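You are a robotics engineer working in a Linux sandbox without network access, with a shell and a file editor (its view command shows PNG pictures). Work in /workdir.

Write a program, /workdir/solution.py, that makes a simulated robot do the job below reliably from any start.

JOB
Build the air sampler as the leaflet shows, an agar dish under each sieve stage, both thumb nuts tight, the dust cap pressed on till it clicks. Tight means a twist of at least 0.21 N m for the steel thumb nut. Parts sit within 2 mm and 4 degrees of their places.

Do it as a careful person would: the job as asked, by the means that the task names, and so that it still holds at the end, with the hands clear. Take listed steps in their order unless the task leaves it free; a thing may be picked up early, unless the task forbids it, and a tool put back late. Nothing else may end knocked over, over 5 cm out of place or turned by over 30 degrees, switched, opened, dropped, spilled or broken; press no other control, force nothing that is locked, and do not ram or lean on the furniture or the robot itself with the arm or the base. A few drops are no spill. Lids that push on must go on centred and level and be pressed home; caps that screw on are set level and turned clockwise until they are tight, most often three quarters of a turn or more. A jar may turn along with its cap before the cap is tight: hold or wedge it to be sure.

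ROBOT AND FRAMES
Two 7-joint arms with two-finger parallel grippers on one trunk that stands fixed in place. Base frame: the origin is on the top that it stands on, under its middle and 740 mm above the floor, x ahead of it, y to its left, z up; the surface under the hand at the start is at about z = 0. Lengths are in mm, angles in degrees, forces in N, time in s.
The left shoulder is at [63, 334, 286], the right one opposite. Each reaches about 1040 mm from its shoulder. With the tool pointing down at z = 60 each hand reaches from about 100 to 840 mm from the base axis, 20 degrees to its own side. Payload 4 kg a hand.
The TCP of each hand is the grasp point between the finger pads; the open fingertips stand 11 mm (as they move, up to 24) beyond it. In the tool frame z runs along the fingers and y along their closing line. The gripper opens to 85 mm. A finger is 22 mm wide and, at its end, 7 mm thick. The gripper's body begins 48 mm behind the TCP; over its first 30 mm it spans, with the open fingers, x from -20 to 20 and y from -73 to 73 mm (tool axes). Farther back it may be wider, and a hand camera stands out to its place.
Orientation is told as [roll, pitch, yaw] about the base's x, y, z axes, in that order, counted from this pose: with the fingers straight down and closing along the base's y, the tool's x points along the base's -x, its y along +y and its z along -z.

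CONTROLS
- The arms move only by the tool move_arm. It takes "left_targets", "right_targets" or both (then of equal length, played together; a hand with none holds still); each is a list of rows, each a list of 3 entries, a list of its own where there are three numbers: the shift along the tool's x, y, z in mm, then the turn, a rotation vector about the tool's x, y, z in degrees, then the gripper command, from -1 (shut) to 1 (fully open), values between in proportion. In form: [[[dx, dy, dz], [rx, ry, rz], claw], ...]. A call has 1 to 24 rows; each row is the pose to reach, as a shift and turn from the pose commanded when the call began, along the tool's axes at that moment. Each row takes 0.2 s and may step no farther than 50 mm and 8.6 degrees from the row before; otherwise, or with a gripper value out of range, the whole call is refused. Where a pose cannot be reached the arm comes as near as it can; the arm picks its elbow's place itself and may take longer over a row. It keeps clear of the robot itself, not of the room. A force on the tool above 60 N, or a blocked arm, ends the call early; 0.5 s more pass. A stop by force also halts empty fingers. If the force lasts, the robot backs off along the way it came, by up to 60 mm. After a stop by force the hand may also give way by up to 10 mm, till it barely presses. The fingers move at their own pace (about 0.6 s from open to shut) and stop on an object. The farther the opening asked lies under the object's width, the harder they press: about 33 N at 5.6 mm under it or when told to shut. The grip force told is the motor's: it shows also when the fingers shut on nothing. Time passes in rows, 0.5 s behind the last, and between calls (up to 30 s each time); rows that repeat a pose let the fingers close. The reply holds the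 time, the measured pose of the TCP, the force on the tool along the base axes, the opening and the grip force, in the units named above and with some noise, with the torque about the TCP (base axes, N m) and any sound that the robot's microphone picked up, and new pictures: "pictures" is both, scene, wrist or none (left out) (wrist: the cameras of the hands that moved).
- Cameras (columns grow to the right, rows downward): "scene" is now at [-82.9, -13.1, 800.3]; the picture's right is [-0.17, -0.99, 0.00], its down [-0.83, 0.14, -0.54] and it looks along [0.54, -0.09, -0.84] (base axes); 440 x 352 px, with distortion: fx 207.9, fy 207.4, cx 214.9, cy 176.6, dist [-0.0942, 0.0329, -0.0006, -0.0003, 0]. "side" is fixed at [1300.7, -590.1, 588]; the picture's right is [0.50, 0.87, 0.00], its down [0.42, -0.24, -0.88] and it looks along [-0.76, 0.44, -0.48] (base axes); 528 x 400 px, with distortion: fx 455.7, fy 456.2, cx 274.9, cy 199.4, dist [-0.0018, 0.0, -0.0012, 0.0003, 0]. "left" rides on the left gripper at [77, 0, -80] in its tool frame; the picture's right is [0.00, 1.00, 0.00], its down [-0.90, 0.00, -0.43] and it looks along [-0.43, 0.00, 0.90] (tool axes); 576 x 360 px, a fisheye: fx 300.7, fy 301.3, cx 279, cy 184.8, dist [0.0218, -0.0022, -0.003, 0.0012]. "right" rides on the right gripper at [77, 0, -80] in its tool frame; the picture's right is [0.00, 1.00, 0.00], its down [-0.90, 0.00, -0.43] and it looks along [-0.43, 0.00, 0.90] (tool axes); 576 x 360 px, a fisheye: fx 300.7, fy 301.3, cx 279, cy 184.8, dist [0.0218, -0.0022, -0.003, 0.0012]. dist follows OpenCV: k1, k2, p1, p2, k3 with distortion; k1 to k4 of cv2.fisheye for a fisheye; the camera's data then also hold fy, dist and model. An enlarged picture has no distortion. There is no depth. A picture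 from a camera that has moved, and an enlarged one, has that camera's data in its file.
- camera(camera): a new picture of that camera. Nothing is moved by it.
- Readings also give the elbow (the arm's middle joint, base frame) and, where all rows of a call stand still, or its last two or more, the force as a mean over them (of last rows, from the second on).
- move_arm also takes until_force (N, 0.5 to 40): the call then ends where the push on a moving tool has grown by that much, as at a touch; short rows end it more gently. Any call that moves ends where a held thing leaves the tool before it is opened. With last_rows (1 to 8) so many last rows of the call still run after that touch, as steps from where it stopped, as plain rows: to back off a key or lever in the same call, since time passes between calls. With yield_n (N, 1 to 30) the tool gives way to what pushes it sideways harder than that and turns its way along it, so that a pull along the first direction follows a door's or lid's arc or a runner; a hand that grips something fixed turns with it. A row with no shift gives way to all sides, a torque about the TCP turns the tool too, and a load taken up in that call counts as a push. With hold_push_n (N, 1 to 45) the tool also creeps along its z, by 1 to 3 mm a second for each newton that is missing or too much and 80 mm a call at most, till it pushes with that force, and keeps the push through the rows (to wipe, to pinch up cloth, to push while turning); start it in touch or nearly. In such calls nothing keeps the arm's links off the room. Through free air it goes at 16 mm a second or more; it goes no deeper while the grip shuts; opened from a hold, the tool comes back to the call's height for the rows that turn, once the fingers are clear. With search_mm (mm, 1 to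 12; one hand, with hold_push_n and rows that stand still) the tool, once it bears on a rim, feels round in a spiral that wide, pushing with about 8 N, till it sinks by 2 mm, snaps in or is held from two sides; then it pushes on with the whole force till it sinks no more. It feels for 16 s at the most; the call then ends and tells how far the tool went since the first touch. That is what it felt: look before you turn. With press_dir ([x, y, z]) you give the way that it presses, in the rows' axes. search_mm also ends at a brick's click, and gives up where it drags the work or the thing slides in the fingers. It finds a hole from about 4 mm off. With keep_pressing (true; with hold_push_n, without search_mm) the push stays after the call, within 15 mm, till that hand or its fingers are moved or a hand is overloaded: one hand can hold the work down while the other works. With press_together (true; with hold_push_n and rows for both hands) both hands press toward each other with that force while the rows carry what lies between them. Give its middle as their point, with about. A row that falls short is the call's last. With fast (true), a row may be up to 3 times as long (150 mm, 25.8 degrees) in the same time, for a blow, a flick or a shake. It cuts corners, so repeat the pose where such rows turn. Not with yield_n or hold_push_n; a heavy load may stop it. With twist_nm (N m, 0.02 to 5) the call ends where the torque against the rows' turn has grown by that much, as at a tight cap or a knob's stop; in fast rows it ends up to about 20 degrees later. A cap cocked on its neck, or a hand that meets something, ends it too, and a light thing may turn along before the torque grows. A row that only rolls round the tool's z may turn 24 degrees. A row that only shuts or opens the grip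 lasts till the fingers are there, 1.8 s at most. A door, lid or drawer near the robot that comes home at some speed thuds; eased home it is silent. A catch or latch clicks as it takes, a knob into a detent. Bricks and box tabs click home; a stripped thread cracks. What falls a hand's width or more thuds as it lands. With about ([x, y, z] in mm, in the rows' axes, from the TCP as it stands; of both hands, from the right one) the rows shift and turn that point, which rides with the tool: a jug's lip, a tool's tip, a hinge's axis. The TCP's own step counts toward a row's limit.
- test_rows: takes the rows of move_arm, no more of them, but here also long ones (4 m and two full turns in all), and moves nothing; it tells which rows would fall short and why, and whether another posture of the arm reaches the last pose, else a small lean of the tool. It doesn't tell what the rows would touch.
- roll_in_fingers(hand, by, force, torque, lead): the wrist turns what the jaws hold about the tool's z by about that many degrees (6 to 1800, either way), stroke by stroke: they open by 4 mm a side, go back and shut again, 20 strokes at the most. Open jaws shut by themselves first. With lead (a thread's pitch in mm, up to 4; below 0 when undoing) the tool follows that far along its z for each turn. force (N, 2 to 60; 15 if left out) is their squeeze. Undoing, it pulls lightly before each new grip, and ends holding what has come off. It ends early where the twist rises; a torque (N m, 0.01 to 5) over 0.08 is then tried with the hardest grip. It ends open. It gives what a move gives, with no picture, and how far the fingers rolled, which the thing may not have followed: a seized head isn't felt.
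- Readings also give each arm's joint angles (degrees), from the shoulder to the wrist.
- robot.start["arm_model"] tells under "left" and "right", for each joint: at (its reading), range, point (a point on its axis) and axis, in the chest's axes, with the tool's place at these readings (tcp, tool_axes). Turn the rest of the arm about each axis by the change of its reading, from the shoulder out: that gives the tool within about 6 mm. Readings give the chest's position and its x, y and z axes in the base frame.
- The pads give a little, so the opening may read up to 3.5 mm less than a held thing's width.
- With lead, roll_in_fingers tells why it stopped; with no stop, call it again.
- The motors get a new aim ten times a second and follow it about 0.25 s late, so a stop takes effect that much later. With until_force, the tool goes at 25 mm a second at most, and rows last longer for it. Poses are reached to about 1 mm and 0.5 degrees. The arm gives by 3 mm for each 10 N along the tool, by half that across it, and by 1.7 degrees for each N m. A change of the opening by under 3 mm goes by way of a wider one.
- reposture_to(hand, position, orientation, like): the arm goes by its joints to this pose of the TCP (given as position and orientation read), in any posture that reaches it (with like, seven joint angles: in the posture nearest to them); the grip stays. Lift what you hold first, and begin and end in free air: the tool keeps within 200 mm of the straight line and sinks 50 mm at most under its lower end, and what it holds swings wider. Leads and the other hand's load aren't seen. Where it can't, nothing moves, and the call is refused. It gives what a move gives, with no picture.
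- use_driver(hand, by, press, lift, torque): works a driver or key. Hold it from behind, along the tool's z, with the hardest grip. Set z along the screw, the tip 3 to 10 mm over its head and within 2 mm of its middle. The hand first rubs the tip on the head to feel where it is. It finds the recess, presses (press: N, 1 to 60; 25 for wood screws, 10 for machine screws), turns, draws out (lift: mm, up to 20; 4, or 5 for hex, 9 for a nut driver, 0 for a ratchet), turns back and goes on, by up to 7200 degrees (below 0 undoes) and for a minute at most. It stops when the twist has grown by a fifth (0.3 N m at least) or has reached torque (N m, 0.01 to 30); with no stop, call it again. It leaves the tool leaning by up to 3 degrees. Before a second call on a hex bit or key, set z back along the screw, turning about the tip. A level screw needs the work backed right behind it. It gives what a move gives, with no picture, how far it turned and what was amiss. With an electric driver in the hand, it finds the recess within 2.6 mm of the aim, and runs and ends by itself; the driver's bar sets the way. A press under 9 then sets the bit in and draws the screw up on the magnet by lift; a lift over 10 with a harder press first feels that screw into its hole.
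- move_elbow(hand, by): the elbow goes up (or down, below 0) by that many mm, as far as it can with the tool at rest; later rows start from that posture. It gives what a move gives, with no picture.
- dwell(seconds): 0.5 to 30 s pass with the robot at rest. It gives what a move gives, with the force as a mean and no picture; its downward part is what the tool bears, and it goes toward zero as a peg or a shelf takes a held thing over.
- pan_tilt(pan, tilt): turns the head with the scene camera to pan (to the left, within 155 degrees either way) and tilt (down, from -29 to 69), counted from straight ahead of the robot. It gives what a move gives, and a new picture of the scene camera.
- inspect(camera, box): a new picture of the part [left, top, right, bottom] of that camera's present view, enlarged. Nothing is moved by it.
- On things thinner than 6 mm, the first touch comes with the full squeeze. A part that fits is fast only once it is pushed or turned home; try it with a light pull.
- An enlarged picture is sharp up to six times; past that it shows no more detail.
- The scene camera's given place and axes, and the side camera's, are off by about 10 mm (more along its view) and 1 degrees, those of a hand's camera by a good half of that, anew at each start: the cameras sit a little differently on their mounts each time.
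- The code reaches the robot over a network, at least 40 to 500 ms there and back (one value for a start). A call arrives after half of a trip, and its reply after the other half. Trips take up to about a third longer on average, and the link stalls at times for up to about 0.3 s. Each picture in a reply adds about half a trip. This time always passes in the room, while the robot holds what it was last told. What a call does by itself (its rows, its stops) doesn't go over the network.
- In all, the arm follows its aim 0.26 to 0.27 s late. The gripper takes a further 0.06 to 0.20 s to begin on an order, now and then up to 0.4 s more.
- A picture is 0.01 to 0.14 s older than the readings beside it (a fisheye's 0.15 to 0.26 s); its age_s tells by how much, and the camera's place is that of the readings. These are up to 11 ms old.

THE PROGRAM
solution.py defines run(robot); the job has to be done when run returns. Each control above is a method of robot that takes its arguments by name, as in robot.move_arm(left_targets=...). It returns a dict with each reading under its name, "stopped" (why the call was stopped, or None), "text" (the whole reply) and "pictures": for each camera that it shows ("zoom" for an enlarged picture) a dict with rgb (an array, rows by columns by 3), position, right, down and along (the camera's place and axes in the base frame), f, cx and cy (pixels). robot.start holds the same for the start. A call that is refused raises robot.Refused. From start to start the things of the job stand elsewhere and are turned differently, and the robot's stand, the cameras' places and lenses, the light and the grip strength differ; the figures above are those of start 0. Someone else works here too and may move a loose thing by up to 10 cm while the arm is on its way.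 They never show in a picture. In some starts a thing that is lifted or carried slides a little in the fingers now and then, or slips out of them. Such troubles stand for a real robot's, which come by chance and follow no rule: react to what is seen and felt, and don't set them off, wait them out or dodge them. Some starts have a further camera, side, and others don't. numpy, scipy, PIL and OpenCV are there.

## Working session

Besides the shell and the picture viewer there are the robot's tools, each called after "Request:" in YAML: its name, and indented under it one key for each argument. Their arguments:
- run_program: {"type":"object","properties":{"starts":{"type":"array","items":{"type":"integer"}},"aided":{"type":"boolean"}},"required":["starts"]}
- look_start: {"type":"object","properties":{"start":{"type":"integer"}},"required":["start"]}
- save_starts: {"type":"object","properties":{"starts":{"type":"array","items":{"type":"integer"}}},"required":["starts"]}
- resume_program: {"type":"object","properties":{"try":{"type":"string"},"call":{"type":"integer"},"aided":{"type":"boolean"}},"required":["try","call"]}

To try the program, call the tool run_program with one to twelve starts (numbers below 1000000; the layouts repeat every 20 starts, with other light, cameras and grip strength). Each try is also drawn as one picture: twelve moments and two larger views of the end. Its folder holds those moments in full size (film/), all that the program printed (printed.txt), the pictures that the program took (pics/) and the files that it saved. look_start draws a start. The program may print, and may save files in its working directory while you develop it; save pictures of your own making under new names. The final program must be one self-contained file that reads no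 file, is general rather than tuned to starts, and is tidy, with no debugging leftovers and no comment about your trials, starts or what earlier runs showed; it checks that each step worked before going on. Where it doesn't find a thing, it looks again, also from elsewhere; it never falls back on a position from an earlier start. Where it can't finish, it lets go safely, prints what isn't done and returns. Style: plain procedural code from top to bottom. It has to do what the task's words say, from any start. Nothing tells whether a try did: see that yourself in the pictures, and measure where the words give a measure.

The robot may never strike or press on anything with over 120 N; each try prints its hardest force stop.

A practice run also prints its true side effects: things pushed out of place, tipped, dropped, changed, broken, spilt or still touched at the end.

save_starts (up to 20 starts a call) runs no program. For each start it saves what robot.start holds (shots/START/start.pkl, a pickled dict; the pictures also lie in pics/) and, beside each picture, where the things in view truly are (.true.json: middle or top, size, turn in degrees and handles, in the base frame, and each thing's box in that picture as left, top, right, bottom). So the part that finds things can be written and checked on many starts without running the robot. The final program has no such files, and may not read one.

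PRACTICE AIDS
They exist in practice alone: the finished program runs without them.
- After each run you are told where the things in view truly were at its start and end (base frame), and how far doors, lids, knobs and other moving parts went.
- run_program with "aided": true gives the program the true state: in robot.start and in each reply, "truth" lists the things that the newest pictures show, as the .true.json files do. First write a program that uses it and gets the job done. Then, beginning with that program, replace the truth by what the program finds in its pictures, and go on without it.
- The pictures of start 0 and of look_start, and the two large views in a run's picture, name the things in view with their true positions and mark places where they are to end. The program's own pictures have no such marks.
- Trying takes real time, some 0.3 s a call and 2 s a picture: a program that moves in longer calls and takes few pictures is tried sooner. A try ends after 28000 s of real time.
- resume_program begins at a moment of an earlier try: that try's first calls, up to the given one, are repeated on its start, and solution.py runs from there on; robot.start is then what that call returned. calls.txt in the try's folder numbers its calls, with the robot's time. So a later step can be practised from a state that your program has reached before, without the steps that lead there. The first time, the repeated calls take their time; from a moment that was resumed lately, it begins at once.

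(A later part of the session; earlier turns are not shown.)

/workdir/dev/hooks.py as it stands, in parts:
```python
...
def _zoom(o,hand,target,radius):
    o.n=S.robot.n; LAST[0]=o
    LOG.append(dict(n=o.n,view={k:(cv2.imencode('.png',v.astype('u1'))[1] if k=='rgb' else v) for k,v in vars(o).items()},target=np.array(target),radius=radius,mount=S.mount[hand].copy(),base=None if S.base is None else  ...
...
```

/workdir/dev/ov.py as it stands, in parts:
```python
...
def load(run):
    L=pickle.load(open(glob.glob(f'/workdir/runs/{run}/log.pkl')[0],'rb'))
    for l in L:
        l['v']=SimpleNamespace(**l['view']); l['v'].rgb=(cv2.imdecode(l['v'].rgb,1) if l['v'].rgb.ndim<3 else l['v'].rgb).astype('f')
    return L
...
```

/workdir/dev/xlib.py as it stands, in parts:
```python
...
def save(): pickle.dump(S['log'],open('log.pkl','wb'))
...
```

```bash
cd /workdir; cat dev/src/50_stock.py
```

```text
# ---------------------------------------------------------------- taking stock

def use(hand):
    """Gets the other arm out of this one's way."""
    for other in HANDS:
        if other != hand:
            park(other)


def hidden(view, point, things):
    sight = eye(view) - point
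    ray = point + np.arange(2.0, min(np.linalg.norm(sight) - 60, 300), 4.0)[:, None] * sight / np.linalg.norm(sight)
    return distances(ray, np.array(things)).min() < 0


def top_of(thing):
    return placed(UP[:3] * KINDS[thing.kind].height, thing.place)


def loose_parts():
    return [part for part in S.parts if not part.fitted]


def on_bench(part):
    return part.place[2] == 0


def standing(part):
    return on_bench(part) and part.kind not in TOPPLED


def certainty(part):
    return part.score - KINDS[part.kind].least


def doubtful(part):
    return certainty(part) < 0.08


def overlap(one, other):
    """Whether two things would stand in one another."""
    return any(distances(top_of(a)[None] * [1, 1, 0], np.array(part_obstacles(b))).min() < 0.6 * KINDS[a.kind].radius
               for a, b in ((one, other), (other, one)))


def kinds_sought():
    """A part is sought upturned once one of its kind has fallen, and lying only while that one is missing."""
    toppled = [kind for part in S.fallen for kind in lies_of(part.kind) if part.name in missing() or not lying(kind)]
    return [kind for kind in KINDS if kind not in TOPPLED or kind in toppled]


def parts_in(view, centre, half):
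    """The parts that the view shows on the bench; of two claims on one spot the stronger stands."""
    fixed = obstacles(view.camera, loose_parts())
    claims = [seen for kind in kinds_sought() for seen in sightings(view, kind, centre, half)
              if seen.score > KINDS[kind].least and not hidden(view, top_of(seen), fixed)
              and distances(top_of(seen)[None], fixed).min() > 0.3 * KINDS[kind].radius]
    kept = []
    for seen in sorted(claims, key=certainty, reverse=True):
        if not any(overlap(seen, other) or hidden(view, top_of(seen), part_obstacles(other))
                   or hidden(view, top_of(other), part_obstacles(seen)) for other in kept):
            kept.append(seen)
    return kept


def take_stock(hand, centre, radius):
    """Takes a picture round the centre and brings the list of loose parts up to date with it.

    Only a close picture can tell that a part is gone, or overrule a clearer sighting.
    """
    centre = np.r_[centre[:2], 0.0]
    view = zoom(hand, centre, radius)
    close, unseen = radius < 160, loose_parts()
    for seen in parts_in(view, centre, radius):
        rivals = [part for part in loose_parts() if overlap(part, seen)]
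        unseen = [part for part in unseen if not overlap(part, seen)]
        if close or all(certainty(part) < certainty(seen) for part in rivals):
            for part in rivals:
                forget(part)
            part = next((part for part in rivals if part.name == seen.name), SimpleNamespace(fitted=False, failures=0))
            part.kind, part.name, part.place, part.score = seen.kind, seen.name, seen.place, seen.score
            S.parts.append(part)
            if not doubtful(part):
                S.bench.append(part.place[:2])
    for part in unseen if close else []:
        top = top_of(part)
        in_view = (np.abs(top - centre)[:2].max() < radius - 5 and inside(view, project(view, top), 50)
                   and not behind_fingers(view, top[None])[0] and not hidden(view, top, obstacles(hand, [part])))
        if in_view and support(view, part.kind, part.place) < 0.7 * KINDS[part.kind].least:
            forget(part)


def known(part):
    return any(other is part for other in S.parts)


def forget(part):
    S.parts = [other for other in S.parts if other is not part]


def lose_track(part):
    """Has the next recovery look for the part round where it was last."""
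    forget(part)
    S.stray = part


def surplus(name):
    """How many more parts of this name are listed than the sampler takes."""
    parts = S.parts + [held.part for held in S.held.values() if held]
    return [part.name for part in parts].count(name) - STEPS.count(name)


def missing():
    return [name for name in sorted(set(STEPS)) if surplus(name) < 0]


def bench_spots(hand, around, shift=0.0):
    """The middles of the pictures that cover this hand's side of the bench, the nearest first."""
    spots = [np.array([x + shift, SIDE[hand] * (y + shift), 0.0]) for x in (40, 360, 680, 980) for y in (90, 400)]
    return sorted(spots, key=lambda spot: np.linalg.norm(spot[:2] - around[:2]))


def find_leaflet():
    height, width = np.shape(S.lens["scene"]["rgb"])[:2]
    best = (0.0, None)
    for pan, tilt in ((0, 69), (0, 45), (50, 60), (-50, 60), (140, 69), (-140, 69)):
        note(S.robot.pan_tilt(pan=pan, tilt=tilt))
        best = max(best, leaflet_in(enlarge("scene", (0, 0, width, height))), key=lambda found: found[0])
        if best[0] > 0.25:
            break
    if best[0] < 0.15:
        raise Setback("the leaflet is nowhere to be seen")
    S.leaflet = best[1]


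def look_closer_at_leaflet(hand):
    middle = S.leaflet[:3] + 80 * compass(S.leaflet[3] + 90) + 160 * UP[:3]
    if np.linalg.norm(middle - S.base[:3]) < 420 and middle[0] > 0 and go_and_view(hand, middle, (380, 460)):
        score, place = leaflet_in(zoom(hand, middle, 260))
        if score > 0.25 and np.linalg.norm(place[:2] - S.leaflet[:2]) < 60:
            S.leaflet = place


def base_in(view, centre, half):
    """The base's place as this view alone tells it, or None."""
    def fitted_base(place):
        nearer = towards_eye(view, place)
        changes = changes_along((ALONG_X, 7, 1), (ALONG_Y, 7, 1), (nearer, 24, 3), (ABOUT_Z, 1.5, 0.75))
        return refine([view], "base", best_of(view, "base", place, changes), (3, 3, 8, 1, 1, 1), (2.5, 1.5, 1.0))

    for place in likely_places(view, "base", centre, half, 3):
        if not hidden(view, place[:3], leaflet_obstacles()):
            place = fitted_base(fitted_base(place))
            if support(view, "base", place) > 0.63:
                return place
    return None


def find_base():
    for shift in (0.0, -150.0):
        for hand in reversed(HANDS):
            use(hand)
            for spot in bench_spots(hand, np.array([380.0, 0.0]), shift):
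                if go_and_view(hand, spot, (480, 600, 720)):
                    place = base_in(zoom(hand, spot, 300), spot, 300)
                    if place is not None:
                        S.base = place_at(*place[:2], yaw=place[3])
                        return
    raise Setback("the sampler's base is nowhere to be seen")


def adjust_camera(hand, matches):
    """Solves for the camera's mount and the base's place from the edges matched in several views."""
    expected = np.r_[np.zeros(7), S.base[:2], 0.0, S.base[3]]
    spread = np.array([8, 8, 8, 1, 1, 1, 0.3, 30, 30, 0.05, 5])

    def residuals(values):
        gaps = [misfit(match, place_at(*values[7:]), values[:7]) for match in matches]
        return np.concatenate(gaps + [(values - expected) / spread])

    def rough(values):
        return np.sign(residuals(values)) * np.sqrt(np.expm1(np.minimum(residuals(values) ** 2, 50)))

    values = np.r_[S.mount[hand], S.base[:4]]
    for function in (rough, residuals):
        values = least_squares(function, values, x_scale=spread, max_nfev=40).x
    S.mount[hand], S.base = values[:7], place_at(*values[7:])


def calibrate(hand):
    """Finds how the hand's camera sits on its mount, by looking at the base from several sides."""
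    outward, views, matches = bearing(S.base[:3] - SHOULDER[hand]), [], []
    for turn, lean, aside, span in ((-115, 0, 0, 330), (-40, 25, 120, 400), (-40, 25, -120, 400),
                                    (20, 0, 0, 330), (50, 40, 0, 400), (115, 0, 0, 330)):
        target = S.base[:3] + aside * compass(outward + turn + 90)
        if go_and_view(hand, target, (span, span + 70, span + 140), outward + turn, lean):
            view = zoom(hand, S.base, 135)
            place = base_in(view, S.base, 35)
            if place is not None:
                place[3] = S.base[3] + wrap(2 * (place[3] - S.base[3])) / 2
                views.append(view)
                matches.append(edge_matches(view, "base", place, 1.0))
    if len(views) < 4:
        raise Setback(f"the {hand} camera does not see the base from enough sides")
    adjust_camera(hand, matches)
    for window in (2.5, 1.2):
        S.calibration[hand] = [edge_matches(view, "base", S.base, window) for view in views]
        adjust_camera(hand, S.calibration[hand])


def calibrate_close_up(hand):
    """Adds views of the base's ring from where the parts will be held."""
    matches = S.calibration[hand]
    for heading in building_headings(hand)[::-1]:
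        travel(hand, np.r_[S.base[:2], 72.0, heading, 0.0], 66.0)
        view = zoom(hand, S.base[:3] + (SEAT_Z + SPIGOT) * UP[:3], 42)
        place = fit(view, "seat", S.base, 5.0, 6.0)
        if support(view, "seat", place) > 0.4:
            matches.append(edge_matches(view, "seat", place, 0.4))
    adjust_camera(hand, matches)


def search(hand, shift=0.0):
    """Looks over the hand's side of the bench until no part is missing. A surplus part may be the missing one."""
    use(hand)
    if hand not in S.calibration:
        base = S.base
        try:
            calibrate(hand)
        finally:
            S.base = base
    for spot in bench_spots(hand, S.base, shift):
        if missing() and go_and_view(hand, spot, (450, 560, 700)):
            take_stock(hand, spot, 290)
    for part in sorted(loose_parts(), key=certainty):
        if missing() and surplus(part.name) > 0 and go_and_view(hand, part.place, (260, 320, 380)):
            take_stock(hand, part.place, 150)


def search_everywhere(name=None):
    """Searches with both hands, and again from elsewhere, until the named part (or every part) is known."""
    rounds = product((0.0, -160.0, 80.0), sorted(HANDS, key=lambda hand: hand != S.builder))
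    for shift, hand in sorted(rounds, key=lambda turn: not outer_side_open(turn[1])):
        if missing() if name is None else name in missing():
            try:
                search(hand, shift)
            except Setback as setback:
                print(setback)


def search_near(hand, place):
    """Looks for a missing part round the place where it was last, closely at first."""
    spot = np.r_[place[:2], 0.0]
    for radius, ranges in ((150, (260, 320, 380)), (290, (450, 560, 700))):
        if missing() and go_and_view(hand, spot, ranges):
            take_stock(hand, spot, radius)


def fallen_in(views, part, kind):
    """How well two views show a fallen part as this kind, and where: flat on the bench, or resting on something."""
    size, things = KINDS[kind], obstacles(views[0].camera, [part])
    twins = [other.place for other in S.parts if other.name == part.name]

    def plausible(view, place):
        rim = placed(np.array([0.0, 0.7 * size.radius, size.height]), place)
        under, top = distances(np.array([place[:3], rim]), things).min(1)
        borne = place[2] == 0 or place[2] > -2 and under < max(size.radius, size.half_length) + 6
        new = all(np.linalg.norm(place[:3] - twin[:3]) > 18 for twin in twins)
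        return borne and top > -2 and new and name_by_looks(view, kind, place) == part.name

    found = [(0.0, None)]
    for view, other in (views, views[::-1]):
        claims = [place for z in np.arange(0.0, 1 if lying(kind) else part.place[2] + 8, 8)
                  for place in likely_places(view, kind, np.r_[part.place[:2], z], 80.0, 3) if plausible(view, place)]
        for claim in sorted(claims, key=lambda place: -support(view, kind, place))[:4]:
            if claim[2] == 0:
                flat = [fit(either, kind, claim, 2.0, turn=2.0 * (size.half_length > 0)) for either in views]
                score = np.mean([support(either, kind, place) for either, place in zip(views, flat)])
                found.append((score, np.mean(flat, 0)))
            if not lying(kind):
                place = fit_freely(view, other, kind, claim)
                score = np.mean([support(either, kind, place) for either in views])
                found.append((plausible(view, place) * score - 0.02, place))
    score, place = max(found, key=lambda claim: claim[0])
    return SimpleNamespace(kind=kind, place=place, score=score)


def find_stray():
    """Looks from two sides for the part that has fallen: right under where it was, lower down, then farther afield."""
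    part = S.stray
    S.fallen.append(part)
    hand = min(S.calibration, key=lambda hand: np.linalg.norm(S.aim[hand][:3] - part.place[:3]))
    outward, size = bearing(part.place[:3] - SHOULDER[hand]), max(KINDS[part.kind].half_length, 30.0)
    use(hand)
    for z in sorted({max(part.place[2] - 25, 0.0), 0.0}, reverse=True):
        spot = np.r_[part.place[:2], z]
        views = [zoom(hand, spot, 70 + size) for turn in (-65, 65)
                 if go_and_view(hand, spot, (240, 290, 350), outward + turn)]
        if len(views) < 2:
            continue
        seen = max((fallen_in(views, part, kind) for kind in lies_of(part.kind)), key=certainty)
        if certainty(seen) > 0.03:
            flat = seen.place[2] < 2.5 and np.hypot(*seen.place[4:]) < 4
            part.kind, part.place = seen.kind, place_at(*seen.place[:2], yaw=seen.place[3]) if flat else seen.place
            S.parts, S.stray = S.parts + [part], None
            return
    S.stray = None
    search_near(hand, part.place)
```

```bash
cd /workdir; python3 - <<'E'
from PIL import Image, ImageDraw
import json
names=[311,315,329,332,334,336,338,350,352,354,429,434]
W=Image.new('RGB',(4*400,3*330))
for i,n in enumerate(names):
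    im=Image.open(f'runs/043_start245/pics/{n}_zoom.png').convert('RGB'); s=im.size; im.thumbnail((400,330))
    ImageDraw.Draw(im).text((4,4),str(n),fill=(255,0,0))
    W.paste(im,((i%4)*400,(i//4)*330))
    j=json.load(open(f'runs/043_start245/pics/{n}_zoom.json')); print(n,s,{k:j[k] for k in j if k in('position','along','f')})
W.save('dev/tmp/m245.png')
E
sed -n 1,260p dev/src/40_see.py
```

```text
311 (576, 576) {'position': [409.6, -134.7, 214.6], 'along': [-0.3292, -0.2738, -0.9037], 'f': 1030.6}
315 (576, 576) {'position': [684.4, -247.5, 143.6], 'along': [-0.4237, -0.0784, -0.9025], 'f': 1415.2}
329 (576, 576) {'position': [472.7, -250.9, 407.6], 'along': [-0.3045, 0.3061, -0.9019], 'f': 638.6}
332 (576, 576) {'position': [409.1, -100.1, 407.1], 'along': [0.0033, -0.4289, -0.9034], 'f': 636.1}
334 (576, 576) {'position': [430.0, -184.1, 315.5], 'along': [-0.4294, 0.006, -0.9031], 'f': 2076.1}
336 (576, 576) {'position': [429.6, -185.6, 235.7], 'along': [-0.4287, 0.0014, -0.9034], 'f': 1426.1}
338 (576, 576) {'position': [430.5, -185.7, 316.4], 'along': [-0.4281, 0.0019, -0.9038], 'f': 2082.8}
350 (576, 576) {'position': [430.6, -184.2, 315.8], 'along': [-0.4279, 0.0021, -0.9038], 'f': 2079.4}
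352 (576, 576) {'position': [428.9, -184.7, 233.5], 'along': [-0.4279, 0.0024, -0.9038], 'f': 1401.4}
354 (576, 576) {'position': [430.1, -184.2, 314.4], 'along': [-0.4326, 0.0007, -0.9015], 'f': 2049.7}
429 (576, 576) {'position': [403.1, -123.2, 315.6], 'along': [-0.2781, -0.3268, -0.9032], 'f': 2110.1}
434 (576, 576) {'position': [418.2, -141.7, 316.8], 'along': [-0.3727, -0.2136, -0.903], 'f': 2076.1}
# ---------------------------------------------------------------- pictures

def enlarge(camera, box):
    """A pinhole picture of a part of a camera's view."""
    picture = S.robot.inspect(camera=camera, box=[int(value) for value in box])["pictures"]["zoom"]
    left, _, right = np.linalg.svd(np.array([picture["right"], picture["down"], picture["along"]], float).T)
    return SimpleNamespace(camera=camera, rgb=np.asarray(picture["rgb"], np.float32), f=picture["f"],
                           position=np.array(picture["position"], float), axes=left @ right,
                           middle=np.array([picture["cx"], picture["cy"]]))


def zoom(hand, target, radius):
    """An enlarged picture of what lies within the radius round the target."""
    lens = S.lens[hand]
    position, axes = measured(hand)
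    looking = axes @ rotation([0, -CAMERA_PITCH, 0]) @ rotation([0, 0, 90])
    raw = SimpleNamespace(camera=hand, position=position + axes @ CAMERA_IN_TOOL, axes=looking, f=1.0, middle=0.0)
    slope = project(raw, target[:3])
    steepness = max(np.linalg.norm(slope), 1e-6)
    middle = np.array([lens["cx"], lens["cy"]]) + lens["f"] * np.arctan(steepness) * slope / steepness
    half = max(36.0, lens["f"] * np.arctan(radius / np.linalg.norm(target[:3] - raw.position)))
    size = np.array(lens["rgb"].shape[1::-1])
    low, high = np.clip(middle - half, 0, size), np.clip(middle + half, 0, size)
    if (high - low).min() < 24:
        raise Setback(f"the {hand} camera does not face its target")
    view = enlarge(hand, (*low, *high))
    view.tool, view.opening = (position, axes), S.reading[hand + "_gripper_width"]
    return view


def eye(view, mount=None):
    """The camera's place, corrected for how it sits on its mount."""
    return view.position + view.axes @ (S.mount[view.camera] if mount is None else mount)[:3]


def project(view, points, mount=None):
    """Pixels of points. A mount holds the camera's shift, its turn and its lens's error in percent."""
    mount = S.mount[view.camera] if mount is None else mount
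    local = (points - eye(view, mount)) @ (view.axes @ rotation(mount[3:6]))
    slope = local[..., :2] / np.maximum(local[..., 2:], 1.0)
    steepness = np.linalg.norm(slope, axis=-1, keepdims=True) + 1e-9
    angle = np.minimum(np.arctan(steepness) * (1 + mount[6] / 100), 1.5)
    return view.middle + view.f * slope * np.tan(angle) / steepness


def inside(view, pixels, margin=2.0):
    return ((pixels >= margin) & (pixels < np.array(view.rgb.shape[1::-1]) - 1 - margin)).all(-1)


def sample(image, pixels):
    spots = pixels.reshape(-1, pixels.shape[-2] if pixels.ndim > 1 else 1, 2).astype(np.float32)
    values = cv2.remap(image, spots, None, cv2.INTER_LINEAR, borderMode=cv2.BORDER_REPLICATE)
    return values.reshape(*pixels.shape[:-1], -1)


def pixels_per_mm(view, point):
    return view.f / ((point[:3] - view.position) @ view.axes[:, 2])


def top_view(view, image, centre, half, step):
    """The level plane through the centre as seen in the image, and which of it is in view."""
    ticks = np.arange(-half, half + step / 2, step)
    xs, ys = np.meshgrid(centre[0] + ticks[::8], centre[1] + ticks[::8])
    coarse = project(view, np.stack([xs, ys, np.full_like(xs, centre[2])], -1)).astype(np.float32)
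    shrink = np.array([[0.125, 0, 0], [0, 0.125, 0]])
    pixels = cv2.warpAffine(coarse, shrink, (len(ticks),) * 2, flags=cv2.INTER_LINEAR | cv2.WARP_INVERSE_MAP,
                            borderValue=(-1e4, -1e4))
    return cv2.remap(image, pixels, None, cv2.INTER_LINEAR, borderMode=cv2.BORDER_REPLICATE), inside(view, pixels)


def edge_field(image, faint):
    """Edges as doubled-angle vectors, of about length 1 where they are clear, whatever their sign."""
    gx, gy = (cv2.Sobel(image, cv2.CV_32F, *order, scale=0.125) for order in ((1, 0), (0, 1)))
    xx, yy, xy = (gx * gx).mean(-1), (gy * gy).mean(-1), (gx * gy).mean(-1)
    around = cv2.dilate(xx + yy, np.ones((3, 3)))
    return np.stack([xx - yy, 2 * xy], -1) / (around + faint ** 2)[..., None]


def hue_and_saturation(view, rgb):
    """With the light's colour taken out; the bench, which fills most of a picture, is bluish grey."""
    light = np.median(view.rgb[::8, ::8].reshape(-1, 3), axis=0) / BENCH_TINT
    hue, saturation = [], []
    for colour in (rgb / (light / light.max()), rgb):
        hsv = cv2.cvtColor(colour.astype(np.float32).reshape(-1, 1, 3), cv2.COLOR_RGB2HSV).reshape(rgb.shape)
        hue.append(hsv[..., 0])
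        saturation.append(hsv[..., 1])
    return hue[0], np.minimum(*saturation)


# ---------------------------------------------------------------- outlines of the things

def ring(radius, z, weight=1.0, centre=(0.0, 0.0), gap=1.5):
    """A circular edge as rows of point, tangent and weight."""
    out = compass(np.linspace(0, 360, max(int(2 * np.pi * radius / gap), 32), endpoint=False))
    return np.c_[[*centre, z] + radius * out, np.cross(UP[:3], out), np.full(len(out), weight)]


def rectangle(half_length, half_width, z, gap=2.0):
    """A level rectangle; its short sides weigh as much as its long ones."""
    corners = np.array([[1, 1, 0], [-1, 1, 0], [-1, -1, 0], [1, -1, 0]]) * [half_length, half_width, 0] + [0, 0, z]
    sides = []
    for start, end in zip(corners, np.roll(corners, -1, 0)):
        length = np.linalg.norm(end - start)
        points = np.linspace(start, end, int(length / gap))[1:-1]
        sides.append(np.c_[points, np.tile(np.r_[(end - start) / length, 2 * half_width / length], (len(points), 1))])
    return np.vstack(sides)


def outline_of(kind):
    rings = [ring(*corner) for corner in SECTIONS.get(kind, []) if corner[2]]
    if kind == "yoke":
        rings = [ring(9.0, 10.0, 0.5)] + [ring(5.0, 10.0, 0.3, (x, 0)) for x in (-ROD_OFFSET, ROD_OFFSET)]
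    return np.vstack(rings + ([rectangle(*OBLONGS[kind])] if kind in OBLONGS else []))


def solid_of(kind):
    """The section as a mask with ten cells to the mm, and a free margin of 1 mm underneath."""
    corners = np.round((np.array(SECTIONS[kind])[:, :2] + [0, 1]) * 100).astype(np.int32)
    fine = cv2.fillPoly(np.zeros((6000, 3300), np.uint8), [corners + 5], 255)
    return cv2.resize(fine, (330, 600), interpolation=cv2.INTER_AREA)


def add_toppled(kind, upright, angle, righted, least=0.35):
    """Adds the kind that a part becomes by toppling; its underside goes up on the side of its x."""
    axes, section, size = rotation([0, -angle, 0]), np.array(SECTIONS[upright]), KINDS[upright]
    corners = np.vstack([ring(radius, z)[:, :3] for radius, z, _ in section]) @ axes.T
    waist = section[section[:, 0] > section[:, 0].max() - 0.3, 1].mean() * axes[:, 2]
    origin = -np.array([waist[0], 0.0, corners[:, 2].min()])
    corners, outline = corners + origin, OUTLINES[upright]
    TOPPLED[kind] = SimpleNamespace(upright=upright, righted=righted, axes=axes, origin=origin,
                                    front=corners[:, 0].max())
    OUTLINES[kind] = np.c_[origin + outline[:, :3] @ axes.T, outline[:, 3:6] @ axes.T, outline[:, 6]]
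    middle, half_length = waist[2] + origin[2], np.abs(corners[:, 0]).max() if angle < 180 else 0.0
    KINDS[kind] = Kind(size.radius, corners[:, 2].max(), 2 * section[:, 0].max(), max(middle - 11, 2.5),
                       max(middle - 5, min(middle + 1, 10.0)), half_length, least)


OUTLINES = {kind: outline_of(kind) for kind in (*SECTIONS, *OBLONGS)}
SOLIDS = {kind: solid_of(kind) for kind in SECTIONS}
TOPPLED = {}
add_toppled("lying cone", "cone", 113, "cone")
for flat_kind, least_upturned in (("dish", 0.585), ("stage", 0.46), ("nut", 0.5), ("cap", 0.5)):
    add_toppled("lying " + flat_kind, flat_kind, 90, flat_kind)
    add_toppled("upturned " + flat_kind, flat_kind, 180, "lying " + flat_kind, least_upturned)


def upright_kind(kind):
    return TOPPLED[kind].upright if kind in TOPPLED else kind


def lies_of(kind):
    """The kinds that a part of this kind may be after a fall, the upright one first."""
    return [upright_kind(kind)] + [other for other in TOPPLED if upright_kind(other) == upright_kind(kind)]


def lying(kind):
    return kind in TOPPLED and KINDS[kind].half_length > 0


def behind_fingers(view, points):
    position, axes = view.tool
    rays = (points + np.linspace(0, 0.9, 19)[:, None, None] * (eye(view) - points) - position) @ axes
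    beside = np.abs(rays[..., 1]) - view.opening / 2
    return ((np.abs(rays[..., 0]) < 13) & (beside > -1) & (beside < 18)
            & (rays[..., 2] < fingertip(view.opening) + 1)).any(0)


def flanks(kind, seen_from):
    """The straight lines along which a lying part's walls turn away from the eye."""
    lie, rows = TOPPLED[kind], []
    seen_from, section = (seen_from - lie.origin) @ lie.axes, np.array(SECTIONS[lie.upright])
    for (radius, z, _), (next_radius, next_z, _) in zip(section, section[1:]):
        if z - next_z > 6:
            slope = (next_radius - radius) / (next_z - z)
            cosine = (radius + slope * (seen_from[2] - z)) / np.hypot(*seen_from[:2])
            for out in compass(bearing(seen_from) + np.array([1, -1]) * np.degrees(np.arccos(np.clip(cosine, -1, 1)))):
                ends = np.array([radius * out + z * UP[:3], next_radius * out + next_z * UP[:3]])
                ends = lie.origin + ends @ lie.axes.T
                along = (ends[1] - ends[0]) / np.linalg.norm(ends[1] - ends[0])
                rows += [[*point, *along, 3.0] for point in np.linspace(*ends, int((z - next_z) / 1.5))]
    return rows


def facing(view, kind, place):
    """The rows of the outline that the thing itself does not hide from the view."""
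    outline, seen_from = OUTLINES[kind], (eye(view) - place[:3]) @ place_axes(place)
    if kind in OBLONGS:
        return outline
    if lying(kind):
        outline = np.vstack([outline, flanks(kind, seen_from)])
    sight = seen_from - outline[:, :3]
    sight /= np.linalg.norm(sight, axis=1, keepdims=True)
    rays = outline[:, :3] + np.r_[0.5:8:0.5, 8:50:2][:, None, None] * sight
    if kind in TOPPLED:
        rays = (rays - TOPPLED[kind].origin) @ TOPPLED[kind].axes
    cells = 10 * np.stack([np.hypot(rays[..., 0], rays[..., 1]), rays[..., 2] + 1], -1)
    return outline[(sample(SOLIDS[upright_kind(kind)], cells) < 190).all((0, 2))]


def outline_in(view, kind, place):
    """The outline as the view shows it: points in the thing's frame, pixels, normals, weights and the share in view."""
    outline = facing(view, kind, place)
    points = placed(outline[:, :3], place)
    pixels = project(view, points)
    along = project(view, placed(outline[:, :3] + 0.1 * outline[:, 3:6], place)) - pixels
    normals = along[:, ::-1] * [1, -1] / (np.linalg.norm(along, axis=1, keepdims=True) + 1e-9)
    shown = inside(view, pixels) & ~behind_fingers(view, points)
    return SimpleNamespace(points=outline[shown, :3], pixels=pixels[shown], normals=normals[shown],
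                           weights=outline[shown, 6], share=outline[shown, 6].sum() / max(outline[:, 6].sum(), 1))


def agreement(view, seen, pixels, scale):
    """How well the picture's edges at these pixels run along the outline's, point by point."""
    blur = 0.6 if scale < 3 else 0.9
    fields = view.__dict__.setdefault("edges", {})
    if blur not in fields:
        fields[blur] = edge_field(cv2.GaussianBlur(view.rgb, (0, 0), blur), FAINT_EDGE / (0.4 + blur))
    x, y = seen.normals.T
    return (sample(fields[blur], pixels) * np.c_[x * x - y * y, 2 * x * y]).sum(-1)


def support(view, kind, place):
    """How well the picture's edges bear out a thing at a place, from 0 to about 1."""
    seen, scale = outline_in(view, kind, place), pixels_per_mm(view, place)
    if seen.share < 0.5:
        return 0.0
    slack = np.array([-1, 0, 1])[:, None, None] * max(0.2 * scale, 1.0)
    agreed = agreement(view, seen, seen.pixels + slack * seen.normals, scale).max(0)
    return np.average(agreed, weights=seen.weights) * np.sqrt(seen.share)


def best_of(view, kind, place, changes):
    """Tries all these changes of the place, and gives the place that the picture's edges bear out best."""
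    seen = outline_in(view, kind, place)
    if seen.share < 0.3:
        return place
    pick = slice(None, None, 1 + len(seen.points) // 300)
    seen = SimpleNamespace(**{name: getattr(seen, name)[pick] for name in ("points", "pixels", "normals", "weights")})
    slopes = np.float32([project(view, placed(seen.points, place + step)) - seen.pixels for step in np.eye(6)])
    scale = pixels_per_mm(view, place)
    scores = [agreement(view, seen, seen.pixels + np.tensordot(batch, slopes, 1), scale) @ seen.weights
              for batch in np.array_split(changes.astype(np.float32), 1 + len(changes) // 2000)]
    return place + changes[np.argmax(np.concatenate(scores))]


def changes_along(*ways):
    """All combinations of steps along the ways, each given as a direction, a reach and a step."""
    ticks = np.meshgrid(*[np.arange(-round(reach / step), round(reach / step) + 1) * step for _, reach, step in ways])
    return np.stack(ticks, -1).reshape(-1, len(ways)) @ np.array([direction for direction, _, _ in ways])


def edge_matches(view, kind, place, window):
    """For the outline's points, the nearest clear edge within the window (mm) along their normals."""
    seen, scale = outline_in(view, kind, place), pixels_per_mm(view, place)
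    seen.view, normals = view, seen.normals
    if len(normals) < 8:
        return seen
    offsets = np.arange(-8, 9) * max(window * scale, 2.0) / 7
    smooth = cv2.GaussianBlur(view.rgb, (0, 0), max(0.6, 0.1 * scale))
    spots = seen.pixels[:, None] + offsets[:, None] * normals[:, None]
```

View /workdir/dev/tmp/m245.png

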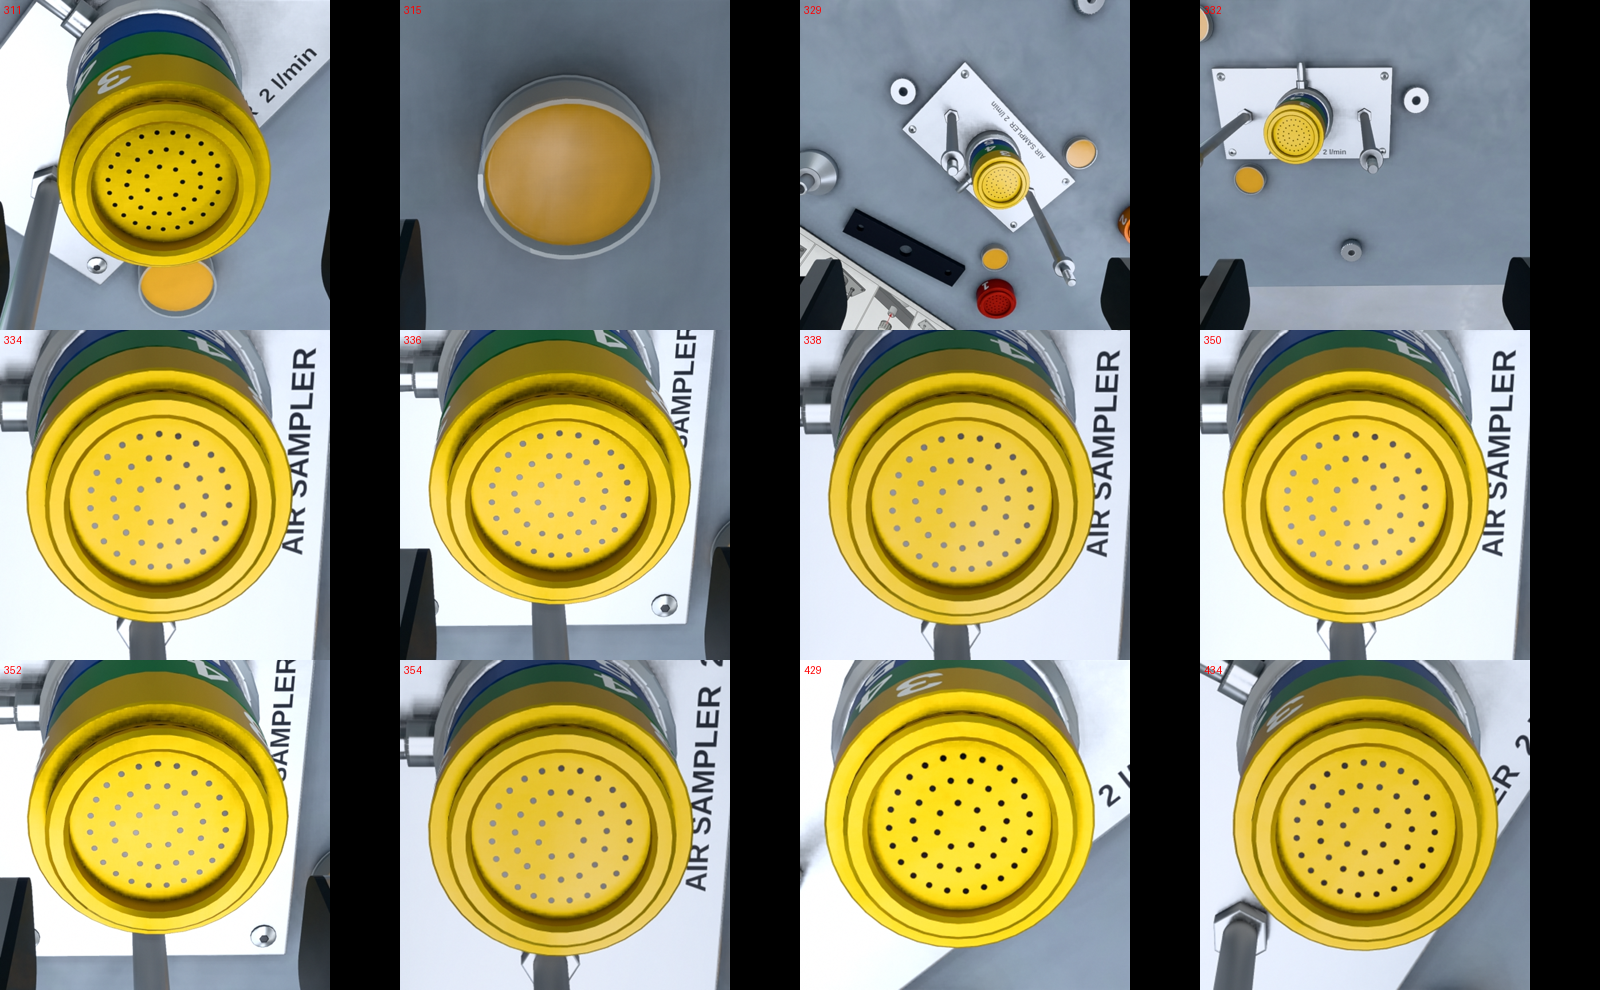

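```bash
cd /workdir; sed -n 260,510p dev/src/40_see.py
```

```text
    spots = seen.pixels[:, None] + offsets[:, None] * normals[:, None]
    aside = 0.25 * scale * (normals[:, ::-1] * [1, -1])[:, None]
    rise = sum(sample(smooth, spots + step * aside + 0.5 * normals[:, None])
               - sample(smooth, spots + step * aside - 0.5 * normals[:, None]) for step in (-1, 0, 1)) / 3
    strength = np.sqrt((rise ** 2).mean(-1)) * scale
    before, middle, after = strength[:, :-2], strength[:, 1:-1], strength[:, 2:]
    merit = (middle > before) * (middle >= after) * np.sqrt(middle) * np.exp(-1.5 * (offsets[1:-1] / offsets[-2]) ** 2)
    rows, best = np.arange(len(normals)), merit.argmax(1)
    before, middle, after = before[rows, best], middle[rows, best], after[rows, best]
    sharpness = np.maximum(2 * middle - before - after, 1e-6)
    shift = offsets[best + 1] + 0.5 * (offsets[1] - offsets[0]) * (after - before) / sharpness
    seen.pixels = seen.pixels + (merit[rows, best] > 0)[:, None] * shift[:, None] * normals
    seen.weights = (merit[rows, best] > 0) * np.sqrt(seen.weights) * middle / np.hypot(middle, 4 * FAINT_EDGE) / scale
    return seen


def misfit(match, place, mount=None):
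    """How far the outline lies from its matched edges, in mm, eased for strays and scaled for least squares."""
    gaps = ((project(match.view, placed(match.points, place), mount) - match.pixels) * match.normals).sum(1)
    gaps = gaps * match.weights / EDGE_ERROR
    return np.sign(gaps) * np.sqrt(np.log1p(gaps ** 2) * 40 / max(len(gaps), 40))


def refine(views, kind, place, spread, windows):
    """The place that best fits the edges in the views. The spread tells how far each figure may stray."""
    expected, spread = place, np.array(spread, float)
    free = spread > 0
    place = np.array(place, float)
    for window in windows:
        matches = [edge_matches(view, kind, place, window) for view in views]

        def residuals(values):
            place[free] = values
            gaps = [misfit(match, place) for match in matches]
            return np.concatenate(gaps + [(values - expected[free]) / spread[free]])

        place[free] = least_squares(residuals, place[free], method="lm", max_nfev=80).x
    return place


def towards_eye(view, place):
    """The change of a place that raises it by 1 mm and leaves it where it is in the picture."""
    sight = eye(view) - place[:3]
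    return np.r_[sight / sight[2], 0.0, 0.0, 0.0]


def tipping(kind, axis):
    """The change of a place that tips it by one degree about a level axis through its top."""
    return np.r_[np.cross(KINDS[kind].height * UP[:3], np.radians(axis)), 0.0, axis[:2]]


def fit(view, kind, place, reach, rise=0.0, turn=0.0, tip=None):
    """The place of a thing that may be off by so much sideways, in height, in yaw, and tipped as given."""
    scale = pixels_per_mm(view, place)
    step, size = max(0.25, 1.0 / scale), np.abs(OUTLINES[kind][:, :2]).max()
    depth_step = 1.5 * step * (eye(view)[2] - place[2]) / size
    for share, coarseness in ((1.0, 1.4), (0.2, 1.0)):
        ways = [(way, max(share * reach, 3 * step), coarseness * step) for way in (ALONG_X, ALONG_Y)]
        if rise:
            ways.append((towards_eye(view, place), max(share * rise, depth_step / 2), coarseness * depth_step / 2))
        if turn:
            ways.append((ABOUT_Z, share * turn, np.degrees(coarseness * step / size)))
        if tip is not None:
            ways.append((tip, 15.0 * share, np.degrees(2 * coarseness * step / size)))
        place = best_of(view, kind, place, changes_along(*ways))
    spread = np.array([1.0, 1.0, 2.0 * (rise > 0), 1.0 * (turn > 0)] + [2.0 * (tip is not None)] * 2)
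    return refine([view], kind, place, spread * max(1.0, 6 / scale), (1.8 * step, 1.4 * step))


def fit_freely(view, other, kind, place):
    """The place of a thing that may be tipped any way: the other view tells how far it is from the first."""
    step, size = max(0.4, 1.0 / pixels_per_mm(view, place)), np.abs(OUTLINES[kind][:, :2]).max()
    spread = (2, 2, 4, 2.0 * (KINDS[kind].half_length > 0), 5, 5)
    for reach, rise, tip in ((1.6, 16, 16), (0.8, 4, 6)):
        sideways = [(ALONG_X, reach, step), (ALONG_Y, reach, step)]
        tips = [(tipping(kind, axis), tip, np.degrees(1.5 * reach / size)) for axis in np.eye(3)[:2]]
        place = best_of(view, kind, place, changes_along(*sideways, *tips))
        place = best_of(other, kind, place, changes_along(*sideways, (towards_eye(view, place), rise, 1.0)))
        place = refine([view, other], kind, place, spread, (3 * step, 1.5 * step))
    return place


# ---------------------------------------------------------------- finding things

def peaks_of(total, step, half, least):
    """The peaks of a top view within reach of its middle, the highest first: row, column and offset of each."""
    peaks = np.argwhere((total == cv2.dilate(total, np.ones((int(15 / step),) * 2))) & (total > least))
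    peaks = peaks[np.argsort(-total[tuple(peaks.T)])]
    offsets = np.c_[(peaks[:, ::-1] - (len(total) - 1) / 2) * step, np.zeros(len(peaks))]
    return [(*peak, offset) for peak, offset in zip(peaks, offsets) if np.abs(offset).max() <= half]


def odd_spots(view, kind, centre, half):
    """Where something of about this kind's size stands out from the bench, away from all that is known."""
    step, radius, things = 2.0, KINDS[kind].radius, obstacles(view.camera, [S.stray])
    image, seen = top_view(view, view.rgb, centre + radius * UP[:3], 8 * step * np.ceil((half + 60) / step / 8), step)
    odd = np.linalg.norm(image - cv2.medianBlur(image.astype(np.uint8), 75), axis=-1)
    odd = cv2.GaussianBlur(np.minimum(odd, 40) * seen, (0, 0), 0.5 * radius / step)
    for _, _, offset in peaks_of(odd, step, half, 14):
        middle = centre + offset + radius * UP[:3]
        ray = middle + np.arange(-radius, 200, 4)[:, None] * towards_eye(view, middle)[:3]
        if distances(ray, things).min() > 3 and not behind_fingers(view, middle[None])[0]:
            yield centre + offset


def lying_at(view, kind, spot):
    """The place near the spot that suits a lying part best, sought in a coarse picture."""
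    radius = KINDS[kind].radius
    factor = min(28 / radius / pixels_per_mm(view, spot), 1.0)
    coarse = SimpleNamespace(**vars(view))
    coarse.rgb = cv2.resize(view.rgb, None, fx=factor, fy=factor, interpolation=cv2.INTER_AREA)
    coarse.f, coarse.middle, coarse.edges = factor * view.f, factor * (view.middle + 0.5) - 0.5, {}
    reach = 0.7 * max(radius, KINDS[kind].half_length)
    changes = changes_along((ALONG_X, reach, radius / 20), (ALONG_Y, reach, radius / 20))
    places = [best_of(coarse, kind, place_at(*spot, yaw), changes) for yaw in np.arange(0, 360, 7.5)]
    places.sort(key=lambda place: -support(coarse, kind, place))
    places = [fit(view, kind, place, 2.0, turn=6.0) for place in places[:4]]
    return max(places, key=lambda place: support(view, kind, place))


def likely_places(view, kind, centre, half, count):
    """The places near the centre where the edges on the thing's top fit best, by trying them all."""
    if lying(kind):
        return [lying_at(view, kind, spot) for spot in islice(odd_spots(view, kind, centre[:3], half), 3)]
    oblong = kind in OBLONGS
    if oblong:
        outline, step = rectangle(*OBLONGS[kind], 1.0), max(1.5, half / 150)
    else:
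        outline, step = np.vstack([ring(*circle, gap=0.5) for circle in TOP_RINGS[kind]]), max(0.5, half / 320)
    reach = int(np.linalg.norm(outline[:, :2], axis=1).max() / step) + 3
    size = 8 * step * np.ceil((half + (110 if oblong else 30)) / step / 8)
    fields = view.__dict__.setdefault("planes", {})
    for z in np.unique(outline[:, 2].round()):
        if (z, size, *centre[:3]) not in fields:
            smooth = cv2.GaussianBlur(view.rgb, (0, 0), max(0.3, 0.5 * step * pixels_per_mm(view, centre)))
            image, seen = top_view(view, smooth, centre[:3] + [0, 0, z], size, step)
            fields[z, size, *centre[:3]] = edge_field(image, FAINT_EDGE * min(step, 1.0)) * seen[..., None]
    yaws, totals = np.arange(0, 180, 2.5) if oblong else [0.0], []
    for yaw in yaws:
        turned, total = rotation([0, 0, yaw]), 0.0
        cells = np.round(outline[:, :3] @ turned.T / step).astype(int) + reach
        doubled = 2 * np.radians(bearing(outline[:, 3:6]) + yaw + 90)
        for z in np.unique(outline[:, 2].round()):
            level = outline[:, 2].round() == z
            for layer, wave in enumerate((np.cos, np.sin)):
                kernel = np.zeros((2 * reach + 1,) * 2)
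                weights = wave(doubled) * outline[:, 6] / outline[:, 6].sum()
                np.add.at(kernel, (cells[level, 1], cells[level, 0]), weights[level])
                total = total + cv2.filter2D(fields[z, size, *centre[:3]][..., layer], -1, kernel)
        totals.append(cv2.GaussianBlur(total, (0, 0), 0.7))
    total, best = np.max(totals, 0), np.argmax(totals, 0)
    peaks = peaks_of(total, step, half, 0.1)[:count]
    return [place_at(*(centre[:3] + offset), yaws[best[i, j]]) for i, j, offset in peaks]


def colour_at(view, place, radius, z):
    """The median colour on a circle round the thing's axis."""
    return np.median(sample(view.rgb, project(view, placed(ring(radius, z)[:, :3], place))), axis=0)


def richest_tint(view, place, radii, z):
    """The hue and saturation of the most coloured quarter of these circles, which glare has bleached least."""
    colours = sample(view.rgb, project(view, placed(np.vstack([ring(radius, z)[:, :3] for radius in radii]), place)))
    saturation = hue_and_saturation(view, colours)[1]
    return hue_and_saturation(view, np.median(colours[saturation >= np.percentile(saturation, 75)], axis=0))


def agar_tint(view, place):
    """The agar's colour is rich in an open dish, and pale through the bottom of an upturned one."""
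    return richest_tint(view, place, (8, 11, 13.5, 15.5), 10)


def stage_name(hue, richness):
    name = min(STAGE_HUES, key=lambda colour: abs(wrap(hue - STAGE_HUES[colour])))
    return name if richness > (0.3 if name == "blue" else 0.16) else None


def name_of_toppled(view, kind, place):
    upright, size = upright_kind(kind), KINDS[kind]
    hue, richness = richest_tint(view, place, np.array([0.2, 0.4, 0.6]) * size.radius, size.height / 2)
    if upright == "stage":
        return stage_name(hue, richness)
    if upright == "dish":
        suits = 15 < hue < 75 and richness > 0.1 and (lying(kind) or agar_tint(view, place)[1] < 0.36)
    else:
        suits = hue_and_saturation(view, colour_at(view, place, 0.75 * size.radius, 0.7 * size.height))[1] < 0.3
    return upright if suits else None


def name_by_looks(view, kind, place):
    """The name of the thing, if its colours suit the kind."""
    if kind in TOPPLED:
        return name_of_toppled(view, kind, place)
    radius, z = FACES[kind]
    face, bench = colour_at(view, place, radius, z), np.median(view.rgb[::8, ::8])
    saturation = hue_and_saturation(view, face)[1]
    coloured = saturation > 0.22 or face.max() > 240
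    if kind == "stage":
        return stage_name(*richest_tint(view, place, (18, 19.5, 21, 22.5, 24), 23)) if coloured else None
    if kind == "dish":
        hue, richness = agar_tint(view, place)
        rim_hue, rim_saturation = hue_and_saturation(view, colour_at(view, place, 22, 13))
        rimmed = place[2] == 0 and abs(wrap(rim_hue - 30)) < 50 and rim_saturation > 0.5 * saturation
        suits = coloured and richness > 0.1 and 20 < hue < 75 and not rimmed
    elif kind == "yoke":
        suits = face.mean() < 0.75 * bench
    elif kind == "cap":
        suits = saturation < 0.15 and min(face.mean(), colour_at(view, place, 2, z).mean()) > min(1.1 * bench, 245)
    else:
        suits = max(saturation, hue_and_saturation(view, colour_at(view, place, *TOP_RINGS[kind][0]))[1]) < 0.3
    return kind if suits else None


def sightings(view, kind, centre, half):
    """The things of one kind that the view shows near the centre."""
    found = []
    for place in likely_places(view, kind, centre, half, 3 if kind in OBLONGS else 7):
        name = name_by_looks(view, kind, place)
        if name is not None:
            if kind in OBLONGS:
                place = refine([view], kind, place, (2, 2, 0, 2, 0, 0), (2.5, 1.5))
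            found.append(SimpleNamespace(kind=kind, name=name, place=place, score=support(view, kind, place)))
    return found


def leaflet_in(view):
    """How well the leaflet's coloured drawings fit the view at best, and the middle of its lower edge there."""
    step, half, slope = 6.0, 1056.0, np.radians(LEAFLET_SLOPE)
    hue, saturation = hue_and_saturation(view, view.rgb)
    paper = np.clip(5 * (view.rgb[..., 0] / np.percentile(view.rgb[..., 0], 35) - 1.25), 0, 1) * (saturation < 0.25)
    layers = []
    for colour, _, up in LEAFLET_SPOTS:
        ink = np.exp(-(wrap(hue - STAGE_HUES[colour]) / (25 if colour in COLOURS[:2] else 14)) ** 2)
        ink = ink * np.clip(5 * saturation - 1.2, 0, 1)
        image, seen = top_view(view, np.float32(np.dstack([ink, paper])), UP[:3] * up * np.sin(slope), half, step)
        ink, around = (cv2.GaussianBlur(image[..., i] * seen, (0, 0), blur / step) for i, blur in enumerate((12, 25)))
        layers.append(np.sqrt(np.minimum(ink, 0.4)) * np.minimum(3 * around, 1))
    best = (0.0, None)
    for yaw in np.arange(0, 360, 2.5):
        total = 0.0
        for layer, (_, along, up) in zip(layers, LEAFLET_SPOTS):
            dx, dy, _ = (along * compass(yaw) + up * np.cos(slope) * compass(yaw + 90)) / step
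            total = total + cv2.warpAffine(layer, np.array([[1, 0, -dx], [0, 1, -dy]]), layer.shape) / len(layers)
        _, score, _, (i, j) = cv2.minMaxLoc(total)
        if score > best[0]:
            best = (score, place_at(i * step - half, j * step - half, yaw=yaw))
    return best
```

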